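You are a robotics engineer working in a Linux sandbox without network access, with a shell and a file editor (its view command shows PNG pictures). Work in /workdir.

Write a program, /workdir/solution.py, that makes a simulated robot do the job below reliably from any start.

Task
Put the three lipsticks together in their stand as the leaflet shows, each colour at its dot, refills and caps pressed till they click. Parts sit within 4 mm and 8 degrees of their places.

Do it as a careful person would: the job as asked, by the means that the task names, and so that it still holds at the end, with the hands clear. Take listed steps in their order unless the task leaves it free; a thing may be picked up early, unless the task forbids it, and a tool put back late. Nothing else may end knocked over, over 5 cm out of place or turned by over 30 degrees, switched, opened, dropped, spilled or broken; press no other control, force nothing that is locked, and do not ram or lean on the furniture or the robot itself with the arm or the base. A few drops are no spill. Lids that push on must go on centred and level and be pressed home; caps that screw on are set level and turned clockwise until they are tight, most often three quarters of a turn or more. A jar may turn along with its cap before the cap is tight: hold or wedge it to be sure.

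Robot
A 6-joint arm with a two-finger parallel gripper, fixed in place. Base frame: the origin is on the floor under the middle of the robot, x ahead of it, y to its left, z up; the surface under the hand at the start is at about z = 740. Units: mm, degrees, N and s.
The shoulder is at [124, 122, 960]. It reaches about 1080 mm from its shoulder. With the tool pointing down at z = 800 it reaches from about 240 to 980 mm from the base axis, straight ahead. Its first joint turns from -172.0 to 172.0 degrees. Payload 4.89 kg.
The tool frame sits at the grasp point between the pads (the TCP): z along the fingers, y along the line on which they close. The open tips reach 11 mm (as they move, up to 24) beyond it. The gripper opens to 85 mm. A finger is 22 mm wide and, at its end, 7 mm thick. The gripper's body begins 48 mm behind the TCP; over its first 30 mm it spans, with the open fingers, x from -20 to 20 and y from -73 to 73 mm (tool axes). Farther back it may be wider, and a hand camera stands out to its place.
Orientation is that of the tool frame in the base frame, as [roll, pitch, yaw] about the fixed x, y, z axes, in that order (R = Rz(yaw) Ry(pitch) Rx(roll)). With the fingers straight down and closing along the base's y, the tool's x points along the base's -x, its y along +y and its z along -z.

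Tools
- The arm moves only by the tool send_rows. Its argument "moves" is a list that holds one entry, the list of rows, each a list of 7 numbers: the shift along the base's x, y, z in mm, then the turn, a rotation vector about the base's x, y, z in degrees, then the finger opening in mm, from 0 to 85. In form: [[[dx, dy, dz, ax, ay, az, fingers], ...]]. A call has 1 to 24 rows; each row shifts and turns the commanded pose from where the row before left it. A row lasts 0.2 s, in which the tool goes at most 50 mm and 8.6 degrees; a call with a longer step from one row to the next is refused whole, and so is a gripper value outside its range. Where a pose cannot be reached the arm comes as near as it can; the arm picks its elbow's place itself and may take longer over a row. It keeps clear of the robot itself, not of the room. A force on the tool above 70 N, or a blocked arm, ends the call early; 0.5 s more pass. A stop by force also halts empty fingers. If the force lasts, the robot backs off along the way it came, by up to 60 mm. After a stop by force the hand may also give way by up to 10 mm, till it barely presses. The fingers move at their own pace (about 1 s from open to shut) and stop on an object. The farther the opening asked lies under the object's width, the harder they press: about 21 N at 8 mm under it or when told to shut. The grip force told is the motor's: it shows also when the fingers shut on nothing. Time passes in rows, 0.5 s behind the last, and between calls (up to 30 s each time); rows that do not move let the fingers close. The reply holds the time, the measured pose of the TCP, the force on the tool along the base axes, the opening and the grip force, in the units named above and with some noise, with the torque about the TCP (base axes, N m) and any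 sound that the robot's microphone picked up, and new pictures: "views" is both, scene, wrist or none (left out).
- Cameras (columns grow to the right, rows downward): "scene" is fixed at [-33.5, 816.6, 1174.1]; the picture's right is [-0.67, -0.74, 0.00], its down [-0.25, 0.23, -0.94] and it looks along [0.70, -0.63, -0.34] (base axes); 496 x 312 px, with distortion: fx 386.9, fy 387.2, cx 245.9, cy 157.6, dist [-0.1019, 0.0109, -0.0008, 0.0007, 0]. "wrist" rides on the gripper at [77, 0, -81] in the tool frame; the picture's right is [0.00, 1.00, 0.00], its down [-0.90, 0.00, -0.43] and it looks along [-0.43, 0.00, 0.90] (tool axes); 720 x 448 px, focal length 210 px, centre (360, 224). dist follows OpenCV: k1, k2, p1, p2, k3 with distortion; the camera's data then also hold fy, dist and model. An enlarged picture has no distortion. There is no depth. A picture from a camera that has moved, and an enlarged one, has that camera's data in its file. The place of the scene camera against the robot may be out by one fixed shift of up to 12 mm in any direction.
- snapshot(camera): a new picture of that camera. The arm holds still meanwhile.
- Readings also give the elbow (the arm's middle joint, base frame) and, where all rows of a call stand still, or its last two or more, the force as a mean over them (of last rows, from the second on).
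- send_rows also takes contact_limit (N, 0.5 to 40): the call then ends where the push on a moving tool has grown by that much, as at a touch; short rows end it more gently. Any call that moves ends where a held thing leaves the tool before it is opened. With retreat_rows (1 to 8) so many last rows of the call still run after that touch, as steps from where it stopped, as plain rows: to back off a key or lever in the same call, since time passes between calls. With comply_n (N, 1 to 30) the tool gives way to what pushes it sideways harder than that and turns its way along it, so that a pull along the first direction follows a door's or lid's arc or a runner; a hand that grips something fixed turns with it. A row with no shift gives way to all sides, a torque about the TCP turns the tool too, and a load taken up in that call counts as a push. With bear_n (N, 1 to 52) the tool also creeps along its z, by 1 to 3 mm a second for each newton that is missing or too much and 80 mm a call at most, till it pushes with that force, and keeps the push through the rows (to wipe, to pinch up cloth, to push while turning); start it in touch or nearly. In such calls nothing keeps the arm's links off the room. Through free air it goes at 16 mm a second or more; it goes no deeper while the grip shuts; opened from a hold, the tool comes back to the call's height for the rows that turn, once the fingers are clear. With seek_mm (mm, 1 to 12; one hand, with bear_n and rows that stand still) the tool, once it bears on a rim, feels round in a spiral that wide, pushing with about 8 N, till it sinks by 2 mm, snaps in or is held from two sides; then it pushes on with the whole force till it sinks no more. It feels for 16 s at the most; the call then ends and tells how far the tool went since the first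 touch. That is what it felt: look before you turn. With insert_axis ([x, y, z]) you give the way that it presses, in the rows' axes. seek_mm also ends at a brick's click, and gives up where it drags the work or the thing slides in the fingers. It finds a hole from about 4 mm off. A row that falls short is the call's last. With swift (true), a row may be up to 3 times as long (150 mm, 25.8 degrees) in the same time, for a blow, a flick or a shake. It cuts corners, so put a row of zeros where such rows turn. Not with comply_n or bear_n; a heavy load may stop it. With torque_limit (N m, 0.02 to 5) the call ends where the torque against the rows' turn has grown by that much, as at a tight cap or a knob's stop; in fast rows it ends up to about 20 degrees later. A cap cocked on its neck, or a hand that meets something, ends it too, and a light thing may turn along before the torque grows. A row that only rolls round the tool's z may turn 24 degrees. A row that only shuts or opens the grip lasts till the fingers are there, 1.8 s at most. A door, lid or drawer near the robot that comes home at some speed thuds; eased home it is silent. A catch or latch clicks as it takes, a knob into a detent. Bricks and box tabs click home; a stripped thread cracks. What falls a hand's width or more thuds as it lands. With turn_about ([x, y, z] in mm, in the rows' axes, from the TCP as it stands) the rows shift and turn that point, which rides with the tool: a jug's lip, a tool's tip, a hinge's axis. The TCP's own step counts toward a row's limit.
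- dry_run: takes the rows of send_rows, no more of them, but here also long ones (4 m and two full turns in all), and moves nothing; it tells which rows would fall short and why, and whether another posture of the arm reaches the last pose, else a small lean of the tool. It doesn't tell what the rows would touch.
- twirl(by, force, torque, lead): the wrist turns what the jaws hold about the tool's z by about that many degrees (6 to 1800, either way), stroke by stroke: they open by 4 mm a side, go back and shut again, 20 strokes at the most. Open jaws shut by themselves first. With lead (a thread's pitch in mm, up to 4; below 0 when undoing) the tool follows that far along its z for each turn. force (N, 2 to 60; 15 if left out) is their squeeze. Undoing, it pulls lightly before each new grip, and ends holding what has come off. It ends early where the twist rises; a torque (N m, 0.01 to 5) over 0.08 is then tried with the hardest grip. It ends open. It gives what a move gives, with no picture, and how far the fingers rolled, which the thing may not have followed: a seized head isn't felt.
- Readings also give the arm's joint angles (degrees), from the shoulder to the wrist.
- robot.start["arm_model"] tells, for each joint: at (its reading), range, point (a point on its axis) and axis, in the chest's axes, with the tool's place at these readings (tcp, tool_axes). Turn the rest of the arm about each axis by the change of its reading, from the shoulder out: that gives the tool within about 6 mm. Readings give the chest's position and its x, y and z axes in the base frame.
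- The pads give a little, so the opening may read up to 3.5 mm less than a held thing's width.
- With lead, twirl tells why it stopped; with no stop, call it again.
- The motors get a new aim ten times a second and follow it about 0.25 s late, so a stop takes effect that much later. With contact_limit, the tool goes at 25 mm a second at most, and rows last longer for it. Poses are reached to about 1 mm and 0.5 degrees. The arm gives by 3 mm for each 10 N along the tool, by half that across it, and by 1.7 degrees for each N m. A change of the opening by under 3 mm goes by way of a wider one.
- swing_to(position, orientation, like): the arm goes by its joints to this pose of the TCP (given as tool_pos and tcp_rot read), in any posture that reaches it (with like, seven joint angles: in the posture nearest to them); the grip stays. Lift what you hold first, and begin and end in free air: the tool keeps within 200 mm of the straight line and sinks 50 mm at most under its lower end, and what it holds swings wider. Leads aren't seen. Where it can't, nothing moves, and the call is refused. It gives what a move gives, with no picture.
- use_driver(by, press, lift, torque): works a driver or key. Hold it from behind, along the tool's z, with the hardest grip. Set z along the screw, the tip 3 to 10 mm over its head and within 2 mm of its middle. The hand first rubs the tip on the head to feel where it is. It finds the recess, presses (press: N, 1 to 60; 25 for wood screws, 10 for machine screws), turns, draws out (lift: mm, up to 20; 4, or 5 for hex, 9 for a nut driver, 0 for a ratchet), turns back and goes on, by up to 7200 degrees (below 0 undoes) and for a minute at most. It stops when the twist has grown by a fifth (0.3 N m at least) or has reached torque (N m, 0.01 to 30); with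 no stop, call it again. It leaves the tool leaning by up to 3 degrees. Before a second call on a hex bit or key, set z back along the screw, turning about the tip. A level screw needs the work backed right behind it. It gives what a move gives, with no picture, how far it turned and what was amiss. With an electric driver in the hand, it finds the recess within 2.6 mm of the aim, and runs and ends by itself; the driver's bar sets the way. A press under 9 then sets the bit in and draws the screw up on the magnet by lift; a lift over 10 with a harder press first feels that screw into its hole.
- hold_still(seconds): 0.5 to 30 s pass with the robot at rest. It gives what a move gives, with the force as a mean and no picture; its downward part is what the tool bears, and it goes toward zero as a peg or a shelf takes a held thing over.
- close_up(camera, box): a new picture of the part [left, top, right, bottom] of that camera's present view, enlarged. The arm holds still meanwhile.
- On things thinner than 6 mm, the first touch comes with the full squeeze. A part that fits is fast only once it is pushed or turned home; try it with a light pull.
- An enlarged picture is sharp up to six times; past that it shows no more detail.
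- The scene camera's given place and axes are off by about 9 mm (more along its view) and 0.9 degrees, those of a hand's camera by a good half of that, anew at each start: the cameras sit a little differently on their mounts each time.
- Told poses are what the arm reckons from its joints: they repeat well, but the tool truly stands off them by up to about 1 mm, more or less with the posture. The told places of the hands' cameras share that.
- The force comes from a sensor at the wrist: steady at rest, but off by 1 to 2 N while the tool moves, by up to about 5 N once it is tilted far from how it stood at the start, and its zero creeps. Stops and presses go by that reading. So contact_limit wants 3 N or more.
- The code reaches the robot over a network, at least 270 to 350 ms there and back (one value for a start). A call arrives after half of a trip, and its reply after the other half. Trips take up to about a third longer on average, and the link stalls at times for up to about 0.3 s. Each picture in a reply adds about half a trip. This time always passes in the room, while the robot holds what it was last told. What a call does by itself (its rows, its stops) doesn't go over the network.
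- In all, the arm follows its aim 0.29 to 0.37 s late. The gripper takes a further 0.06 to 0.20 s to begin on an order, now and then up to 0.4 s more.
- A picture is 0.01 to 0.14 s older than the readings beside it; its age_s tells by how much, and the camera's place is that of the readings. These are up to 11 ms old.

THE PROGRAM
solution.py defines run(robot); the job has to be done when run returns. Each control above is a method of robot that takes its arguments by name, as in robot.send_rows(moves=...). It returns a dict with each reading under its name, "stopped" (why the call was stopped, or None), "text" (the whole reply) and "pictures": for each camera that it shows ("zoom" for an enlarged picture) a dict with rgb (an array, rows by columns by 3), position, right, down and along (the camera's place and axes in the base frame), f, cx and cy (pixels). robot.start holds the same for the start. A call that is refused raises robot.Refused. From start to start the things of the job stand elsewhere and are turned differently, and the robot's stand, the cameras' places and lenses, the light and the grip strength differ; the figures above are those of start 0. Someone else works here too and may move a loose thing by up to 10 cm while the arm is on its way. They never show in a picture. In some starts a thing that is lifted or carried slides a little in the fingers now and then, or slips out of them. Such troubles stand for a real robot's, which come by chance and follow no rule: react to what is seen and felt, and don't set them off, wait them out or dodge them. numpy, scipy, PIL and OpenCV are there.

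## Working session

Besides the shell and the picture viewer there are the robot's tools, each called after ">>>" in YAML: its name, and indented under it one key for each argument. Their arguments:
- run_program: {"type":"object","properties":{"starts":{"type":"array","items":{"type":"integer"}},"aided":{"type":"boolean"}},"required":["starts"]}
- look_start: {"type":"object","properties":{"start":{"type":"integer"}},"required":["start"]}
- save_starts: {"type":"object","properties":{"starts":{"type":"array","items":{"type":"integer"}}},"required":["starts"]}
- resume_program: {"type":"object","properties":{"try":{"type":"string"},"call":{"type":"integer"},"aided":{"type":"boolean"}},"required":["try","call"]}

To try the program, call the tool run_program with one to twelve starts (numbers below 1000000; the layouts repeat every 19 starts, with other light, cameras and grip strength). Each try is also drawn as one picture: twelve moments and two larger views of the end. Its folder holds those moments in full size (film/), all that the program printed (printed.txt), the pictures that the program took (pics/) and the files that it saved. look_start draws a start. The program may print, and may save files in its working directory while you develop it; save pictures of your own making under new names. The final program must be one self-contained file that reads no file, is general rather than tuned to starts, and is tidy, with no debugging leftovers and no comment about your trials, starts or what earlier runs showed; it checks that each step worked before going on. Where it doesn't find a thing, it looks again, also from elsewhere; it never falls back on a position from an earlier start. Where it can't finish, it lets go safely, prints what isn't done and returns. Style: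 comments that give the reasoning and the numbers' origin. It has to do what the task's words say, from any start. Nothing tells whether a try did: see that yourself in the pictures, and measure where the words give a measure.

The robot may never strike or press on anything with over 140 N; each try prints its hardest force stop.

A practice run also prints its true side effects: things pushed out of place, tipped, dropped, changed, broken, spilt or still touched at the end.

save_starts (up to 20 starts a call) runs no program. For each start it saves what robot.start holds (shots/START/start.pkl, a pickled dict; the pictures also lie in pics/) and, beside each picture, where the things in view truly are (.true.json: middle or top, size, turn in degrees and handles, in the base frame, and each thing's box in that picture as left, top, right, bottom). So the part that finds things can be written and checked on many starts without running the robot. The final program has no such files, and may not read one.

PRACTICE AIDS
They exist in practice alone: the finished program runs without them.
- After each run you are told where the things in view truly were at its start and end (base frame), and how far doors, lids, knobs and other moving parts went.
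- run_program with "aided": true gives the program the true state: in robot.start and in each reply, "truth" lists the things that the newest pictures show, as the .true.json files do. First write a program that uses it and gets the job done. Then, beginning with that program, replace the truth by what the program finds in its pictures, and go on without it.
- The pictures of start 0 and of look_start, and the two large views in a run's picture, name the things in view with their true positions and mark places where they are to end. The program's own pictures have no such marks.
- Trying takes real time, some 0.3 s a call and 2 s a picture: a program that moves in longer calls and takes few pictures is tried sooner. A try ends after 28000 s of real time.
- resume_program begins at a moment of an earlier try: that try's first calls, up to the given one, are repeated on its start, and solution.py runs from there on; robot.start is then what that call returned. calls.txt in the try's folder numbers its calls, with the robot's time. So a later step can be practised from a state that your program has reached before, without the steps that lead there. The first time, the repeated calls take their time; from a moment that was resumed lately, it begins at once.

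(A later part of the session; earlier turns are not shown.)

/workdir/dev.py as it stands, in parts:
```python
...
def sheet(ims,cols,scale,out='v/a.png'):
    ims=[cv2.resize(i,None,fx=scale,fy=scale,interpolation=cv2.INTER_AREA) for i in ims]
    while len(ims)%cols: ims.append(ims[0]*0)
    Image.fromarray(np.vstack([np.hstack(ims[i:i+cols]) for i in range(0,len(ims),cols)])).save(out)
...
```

View /workdir/v/a.png

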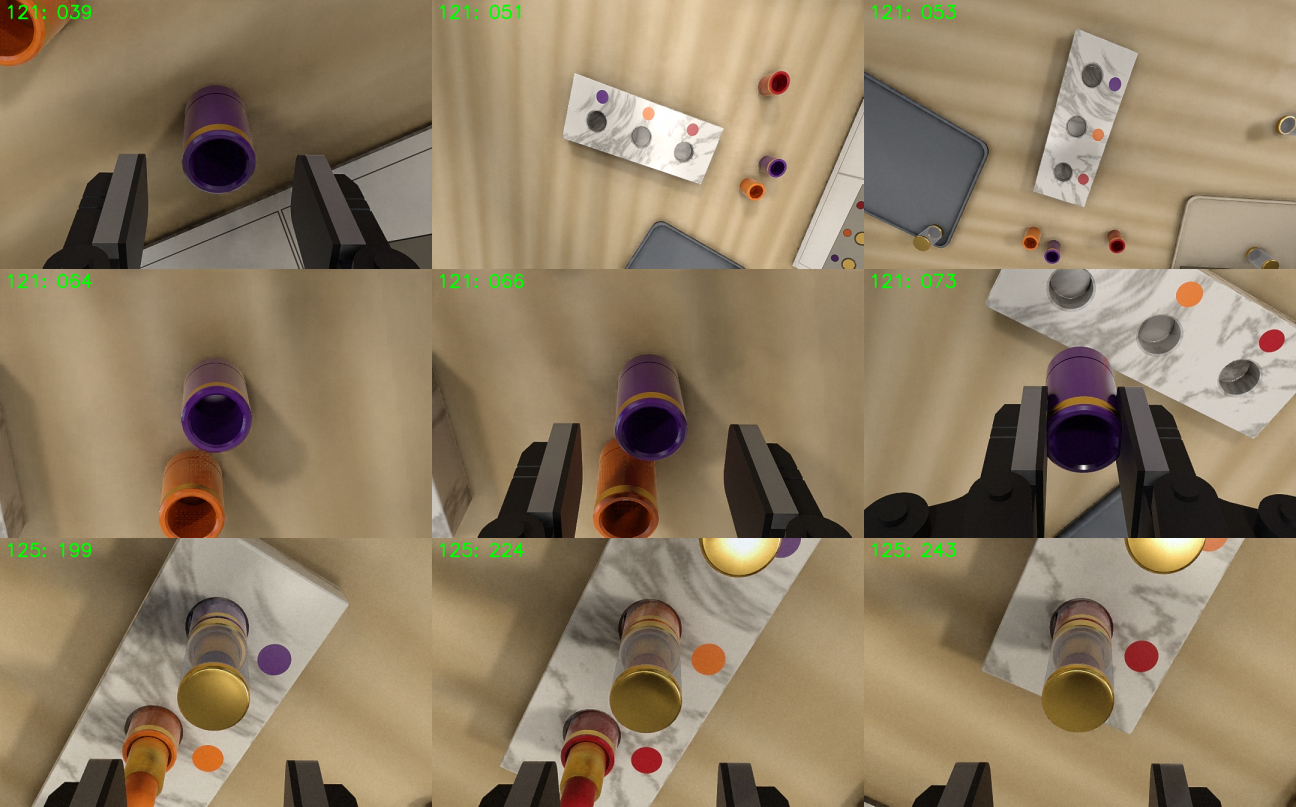

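```bash
cd /workdir && python - <<'E'
from dev import *
import glob
F=sorted(glob.glob('runs/039_start125/pics/*.png'))
F=[f for f in F if 130<int(os.path.basename(f)[:3])<199][::3][:8]
def im(f):
    a=np.array(Image.open(f).convert('RGB').resize((720,448))); cv2.putText(a,os.path.basename(f)[:3],(8,40),0,1.4,(0,255,0),3); return a
sheet([im(f) for f in F],4,0.42)
E
grep -n -i -E "trial|\btries\b|\bruns?\b|earlier|debug|todo|start [0-9]|practice" solution.py | cut -c1-130; cat src/e_parts.py | grep -v "note("
```

```text
289:        """For each point: how much of an edge runs along its tangent, and whether it is in view."""
323:    """How well edges run through the points, within about `blur` mm, for each pose tried."""
850:        """Runs the rows, 24 to a call; tells why they were stopped, or None."""
1014:        More than 12 mm is no better.  Each earlier try of the pose takes 6 mm off, since something
1022:        tries = sum(np.linalg.norm(pos - old) < 10 and np.trace(rot.T @ tool(*angles)) > 2.9
1025:        return min(gap, 12) - 6 * tries
1332:                    return          # an earlier round has brought it home after all
1573:def run(robot):


# ---------------------------------------------------------------------------------------------
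# The parts: cases, refills and caps
# ---------------------------------------------------------------------------------------------
class Silhouette:
    """Where a turned part's edges and paints appear to one camera, for many poses at once."""

    def __init__(self, view, part, feet, axes):
        self.view, self.part = view, part
        self.feet, self.axes = feet[:, None], np.broadcast_to(axes, feet.shape)[:, None]
        to_eye = view.eye - self.feet
        eye_height = (to_eye * self.axes).sum(-1)
        aside = to_eye - eye_height[..., None] * self.axes
        self.eye_aside = np.maximum(np.linalg.norm(aside, axis=-1), 1e-6)
        self.front = unit(aside)
        self.side = np.cross(self.axes, self.front)
        # Seen from within 6 degrees of the axis the flank shows nothing, from 17 on all.
        self.flank = ramp((self.eye_aside - part.shape.radius) / np.linalg.norm(to_eye, axis=-1),
                          0.1, 0.3)
        self.top = 1.0 * (eye_height > part.shape.height)

    def points(self, height, radius, angle):
        """Points at an angle (radians) round the axis from the camera's side, and the tangents."""
        cos, sin = np.cos(angle)[..., None], np.sin(angle)[..., None]
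        along = self.feet + np.reshape(height, (-1, 1)) * self.axes
        return (along + radius * (cos * self.front + sin * self.side),
                cos * self.side - sin * self.front)

    def grazing(self, radius):
        """The angle at which the camera's rays graze the flank."""
        return np.arccos(np.minimum(radius / self.eye_aside, 1))

    def edges(self, blur):
        """(match, seen, weight) along the outline.  Arcs end short of where they meet the walls."""
        shape, near, far = self.part.shape, np.linspace(-0.8, 0.8, 10), np.linspace(-1, 1, 18)
        lines = []
        for (low, high, radius), sign in itertools.product(shape.walls, (-1, 1)):
            heights = np.arange(max(low, self.part.sunk + 1), high, 2.5)
            points, _ = self.points(heights, radius, sign * self.grazing(radius))
            lines.append((points, np.broadcast_to(self.axes, points.shape), self.flank))
        for height, radius in shape.rings:
            if height >= self.part.sunk:
                arc = self.points(height, radius, near * self.grazing(radius))
                lines.append((*arc, self.flank))
        for (height, radius), facing in zip(shape.ends, (1 - self.top, self.top)):
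            beyond = np.pi + far * 0.85 * (np.pi - self.grazing(radius))
            lines.append((*self.points(height, radius, beyond), facing * self.flank))
        all_round = far * np.pi * 17 / 18
        lines.append((*self.points(shape.walls[0][1], shape.radius, all_round), 1 - self.flank))
        for height, radius in shape.bore:
            lines.append((*self.points(height, radius, all_round), self.top))
        points, tangents, weights = self.join(lines)
        blur *= self.view.scale(self.feet[0, 0] + self.axes[0, 0] * shape.height / 2)
        return (*self.view.edge_match(points, tangents, blur), weights)

    def paints(self):
        """(match, seen, weight, paint) of spots on the near flank and on the top."""
        shape, spots = self.part.shape, []
        for rows, angles, weight in ((shape.coat, np.array([-0.7, 0, 0.7]), self.flank),
                                     (shape.lid, np.arange(8) * np.pi / 4, self.top)):
            for height, radius, paint in rows:
                if height > self.part.sunk:
                    points, _ = self.points(height, radius, angles)
                    index = PAINTS.index(self.part.colour if paint == 'own' else paint)
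                    spots.append((points, np.full(points.shape[:2], index), weight))
        points, paints, weights = self.join(spots)
        return (*self.view.paint_match(points, paints), weights, paints)

    def band(self):
        """(match, seen, weight) of the gold band."""
        shape = self.part.shape
        points, _ = self.points(shape.band, shape.radius, np.linspace(-0.7, 0.7, 7))
        return (*self.view.paint_match(points, PAINTS.index('gold')), self.flank)

    @staticmethod
    def join(pieces):
        return (np.concatenate([p for p, _, _ in pieces], 1),
                np.concatenate([q for _, q, _ in pieces], 1),
                np.concatenate([np.broadcast_to(w, p.shape[:2]) for p, _, w in pieces], 1))


def part_paint(shown):
    """Each of the part's paints must show; one that is out of sight counts as a match of 0.4."""
    match, seen, weight, paint = (np.hstack(c) for c in zip(*(s.paints() for s in shown)))
    shares = [((match * weight * (paint == p)).sum(1) + 0.2)
              / ((seen * weight * (paint == p)).sum(1) + 0.5) for p in np.unique(paint[0])]
    return (np.prod(shares, 0) ** (1 / len(shares)) * ramp(np.min(shares, 0), 0, 0.3)
            * ramp((seen * weight).sum(1), 0, 5))        # under five spots in view tell little


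def part_score(views, part, feet, axes, blur):
    """About 0.5 for a true match.  The edges place the part; the paints tell what it is."""
    shown = [Silhouette(view, part, feet, axes) for view in views]
    edges = mean_match([s.edges(blur) for s in shown], 0.6)
    return edges * (0.1 + 0.9 * np.sqrt(part_paint(shown))) if part.colour else edges


def showing(views, point):
    """The views whose frame holds this point, or nearly."""
    return [v for v in views if np.all(np.abs(v.project(point) / v.rgb.shape[1::-1] - 0.5) < 0.55)]


def shift(direction, reach, stride=1.0):
    """A freedom of fit_part: along a direction, up to `reach` mm each way."""
    return np.append(stride * np.asarray(direction, float), np.zeros(3)), reach / stride


def swing(direction, reach):
    """A freedom of fit_part: the axis leans to that direction, up to `reach` degrees each way."""
    per_mm = 0.06       # about what moves the part's ends by 1 mm
    return np.append(np.zeros(3), per_mm * direction), np.radians(reach) / per_mm


def level_moves(part, reach):
    """The freedoms of a part on a level floor; one that lies can turn as well."""
    turning = [swing(np.cross(UP, part.axis), 2 * reach)] if part.lying else []
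    return [shift((1, 0, 0), reach), shift((0, 1, 0), reach)] + turning


def fit_part(views, part, freedoms, step=0.6):
    """The part moved to where it matches best, with its score.

    All poses within the freedoms are tried, `step` mm apart, since a part has many edges side by
    side that would trap a plain climb; the best is then refined.
    """
    views, moves = showing(views, part.middle), np.array([move for move, _ in freedoms])
    if not views:
        return replace(part, score=0.0)

    def pose(amounts):
        change = amounts @ moves
        axes = unit(part.axis + change[..., 3:])
        return part.middle + change[..., :3] - axes * part.shape.height / 2, axes

    def score(amounts, blur):
        return part_score(views, part, *pose(amounts), blur)

    tried = grid(*[step * np.arange(-(reach // step), reach // step + 1) for _, reach in freedoms])
    values = np.concatenate([score(some, 0.8 * step)
                             for some in np.array_split(tried, len(tried) // 2000 + 1)])
    best, _ = climb(lambda amounts, size: score(amounts, max(0.8 * step * size, 0.35)),
                    tried[np.argmax(values)], np.full(len(moves), step / 2), 4)
    foot, axis = pose(best)
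    return replace(part, foot=foot, axis=axis, score=float(score(best[None], 0.5)[0]))


def fit_either_way(views, part, freedoms, step=0.6):
    """Like fit_part, but also end for end: the outlines are much alike, the gold band is not."""
    def rating(fit):
        bands = [Silhouette(view, fit, fit.foot[None], fit.axis).band() for view in views]
        return fit.score + 0.2 * mean_match(bands, 0.3)[0]
    return max((fit_part(views, way, freedoms, step) for way in (part, part.reversed())),
               key=rating)


def best_first(parts):
    return sorted(parts, key=lambda part: -part.score)


def distinct(parts):
    """Best first, and of two that would be in each other only the better."""
    kept = []
    for part in best_first(parts):
        if all(np.linalg.norm(part.middle - other.middle) > 15 for other in kept):
            kept.append(part)
    return kept


def find_standing(views, part, places, count):
    """The best matches of such a part, upright or on its head, on one of the places."""
    feet = places + UP * part.shape.height * (not part.upright)
    paint = part_paint([Silhouette(view, part, feet, part.axis) for view in views])
    return [fit_part(views, replace(part, foot=foot), level_moves(part, 6) + [shift(UP, 2)], 2)
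            for foot in peaks(feet, paint, 14, count)]


def find_lying(views, part, places, count):
    """The best matches of such a part that lies with its middle over one of the places."""
    middles, half = places + UP * part.shape.radius, part.shape.height / 2
    # Only places that show the part's vivid paint nearby are worth trying in all directions:
    # a case or a refill has it at its middle, a cap at its ends.
    ring = circle(20 if part.kind == 'cap' else 4, 16)
    shows = painted(views, middles[:, None] + ring, part.colour if part.kind == 'case' else 'gold')
    middles = middles[np.argsort(-shows)[:1200]]
    poses = np.hstack([np.tile(middles, (24, 1)), np.repeat(circle(1, 24), len(middles), 0)])
    axes = poses[:, 3:]
    paint = part_paint([Silhouette(view, part, poses[:, :3] - half * axes, axes) for view in views])
    guesses = [replace(part, foot=pose[:3] - half * pose[3:], axis=pose[3:])
               for pose in peaks(poses, paint, 10, count)]
    return [fit_part(views, either, level_moves(guess, 8) + [shift(UP, 2)], 2)
            for guess in guesses for either in (guess, guess.reversed())]


def find_leaning(views, guess):
    """The best match of the part at any slant, with its middle within 17 mm of the guess's."""
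    cube = grid(*[np.arange(-3.0, 4)] * 3)
    middles = guess.middle + grid(*[np.linspace(-17, 17, 11)] * 3)
    rough, fine = [], []
    for axis in unit(cube[np.abs(cube).max(1) == 3]):        # all round, 10 to 18 degrees apart
        feet = middles - axis * guess.shape.height / 2
        paint = part_paint([Silhouette(view, guess, feet, axis) for view in views])
        feet = feet[np.argsort(-paint)[:150]]
        scores = part_score(views, guess, feet, axis, 2.5)
        rough.append(replace(guess, foot=feet[np.argmax(scores)], axis=axis, score=scores.max()))
    for fit in best_first(rough)[:3]:
        across = np.linalg.svd(fit.axis[None])[2][1:]
        freedoms = [shift(way, 3) for way in np.eye(3)] + [swing(way, 11) for way in across]
        fine.append(fit_either_way(views, fit, freedoms, step=1.5))
    fit = best_first(fine)[0]
    return fit if fit.lying else replace(fit, axis=np.round(fit.axis))
```

View /workdir/v/a.png

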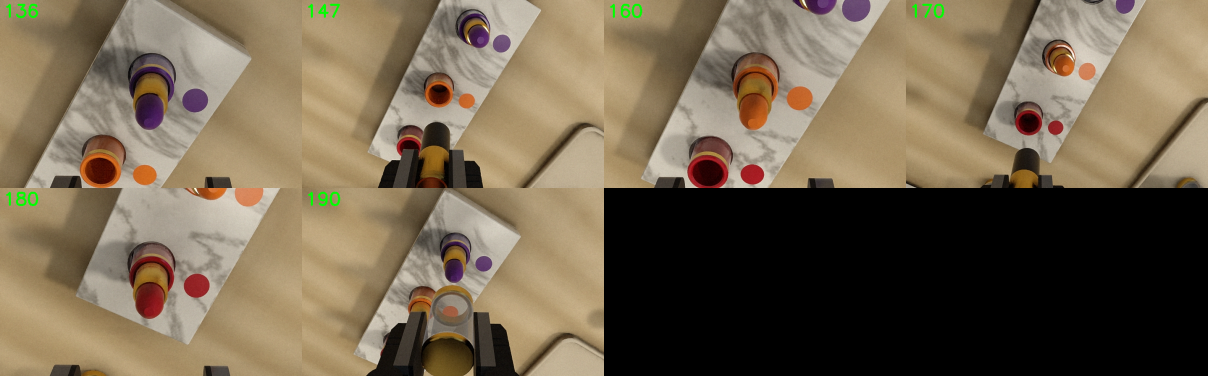

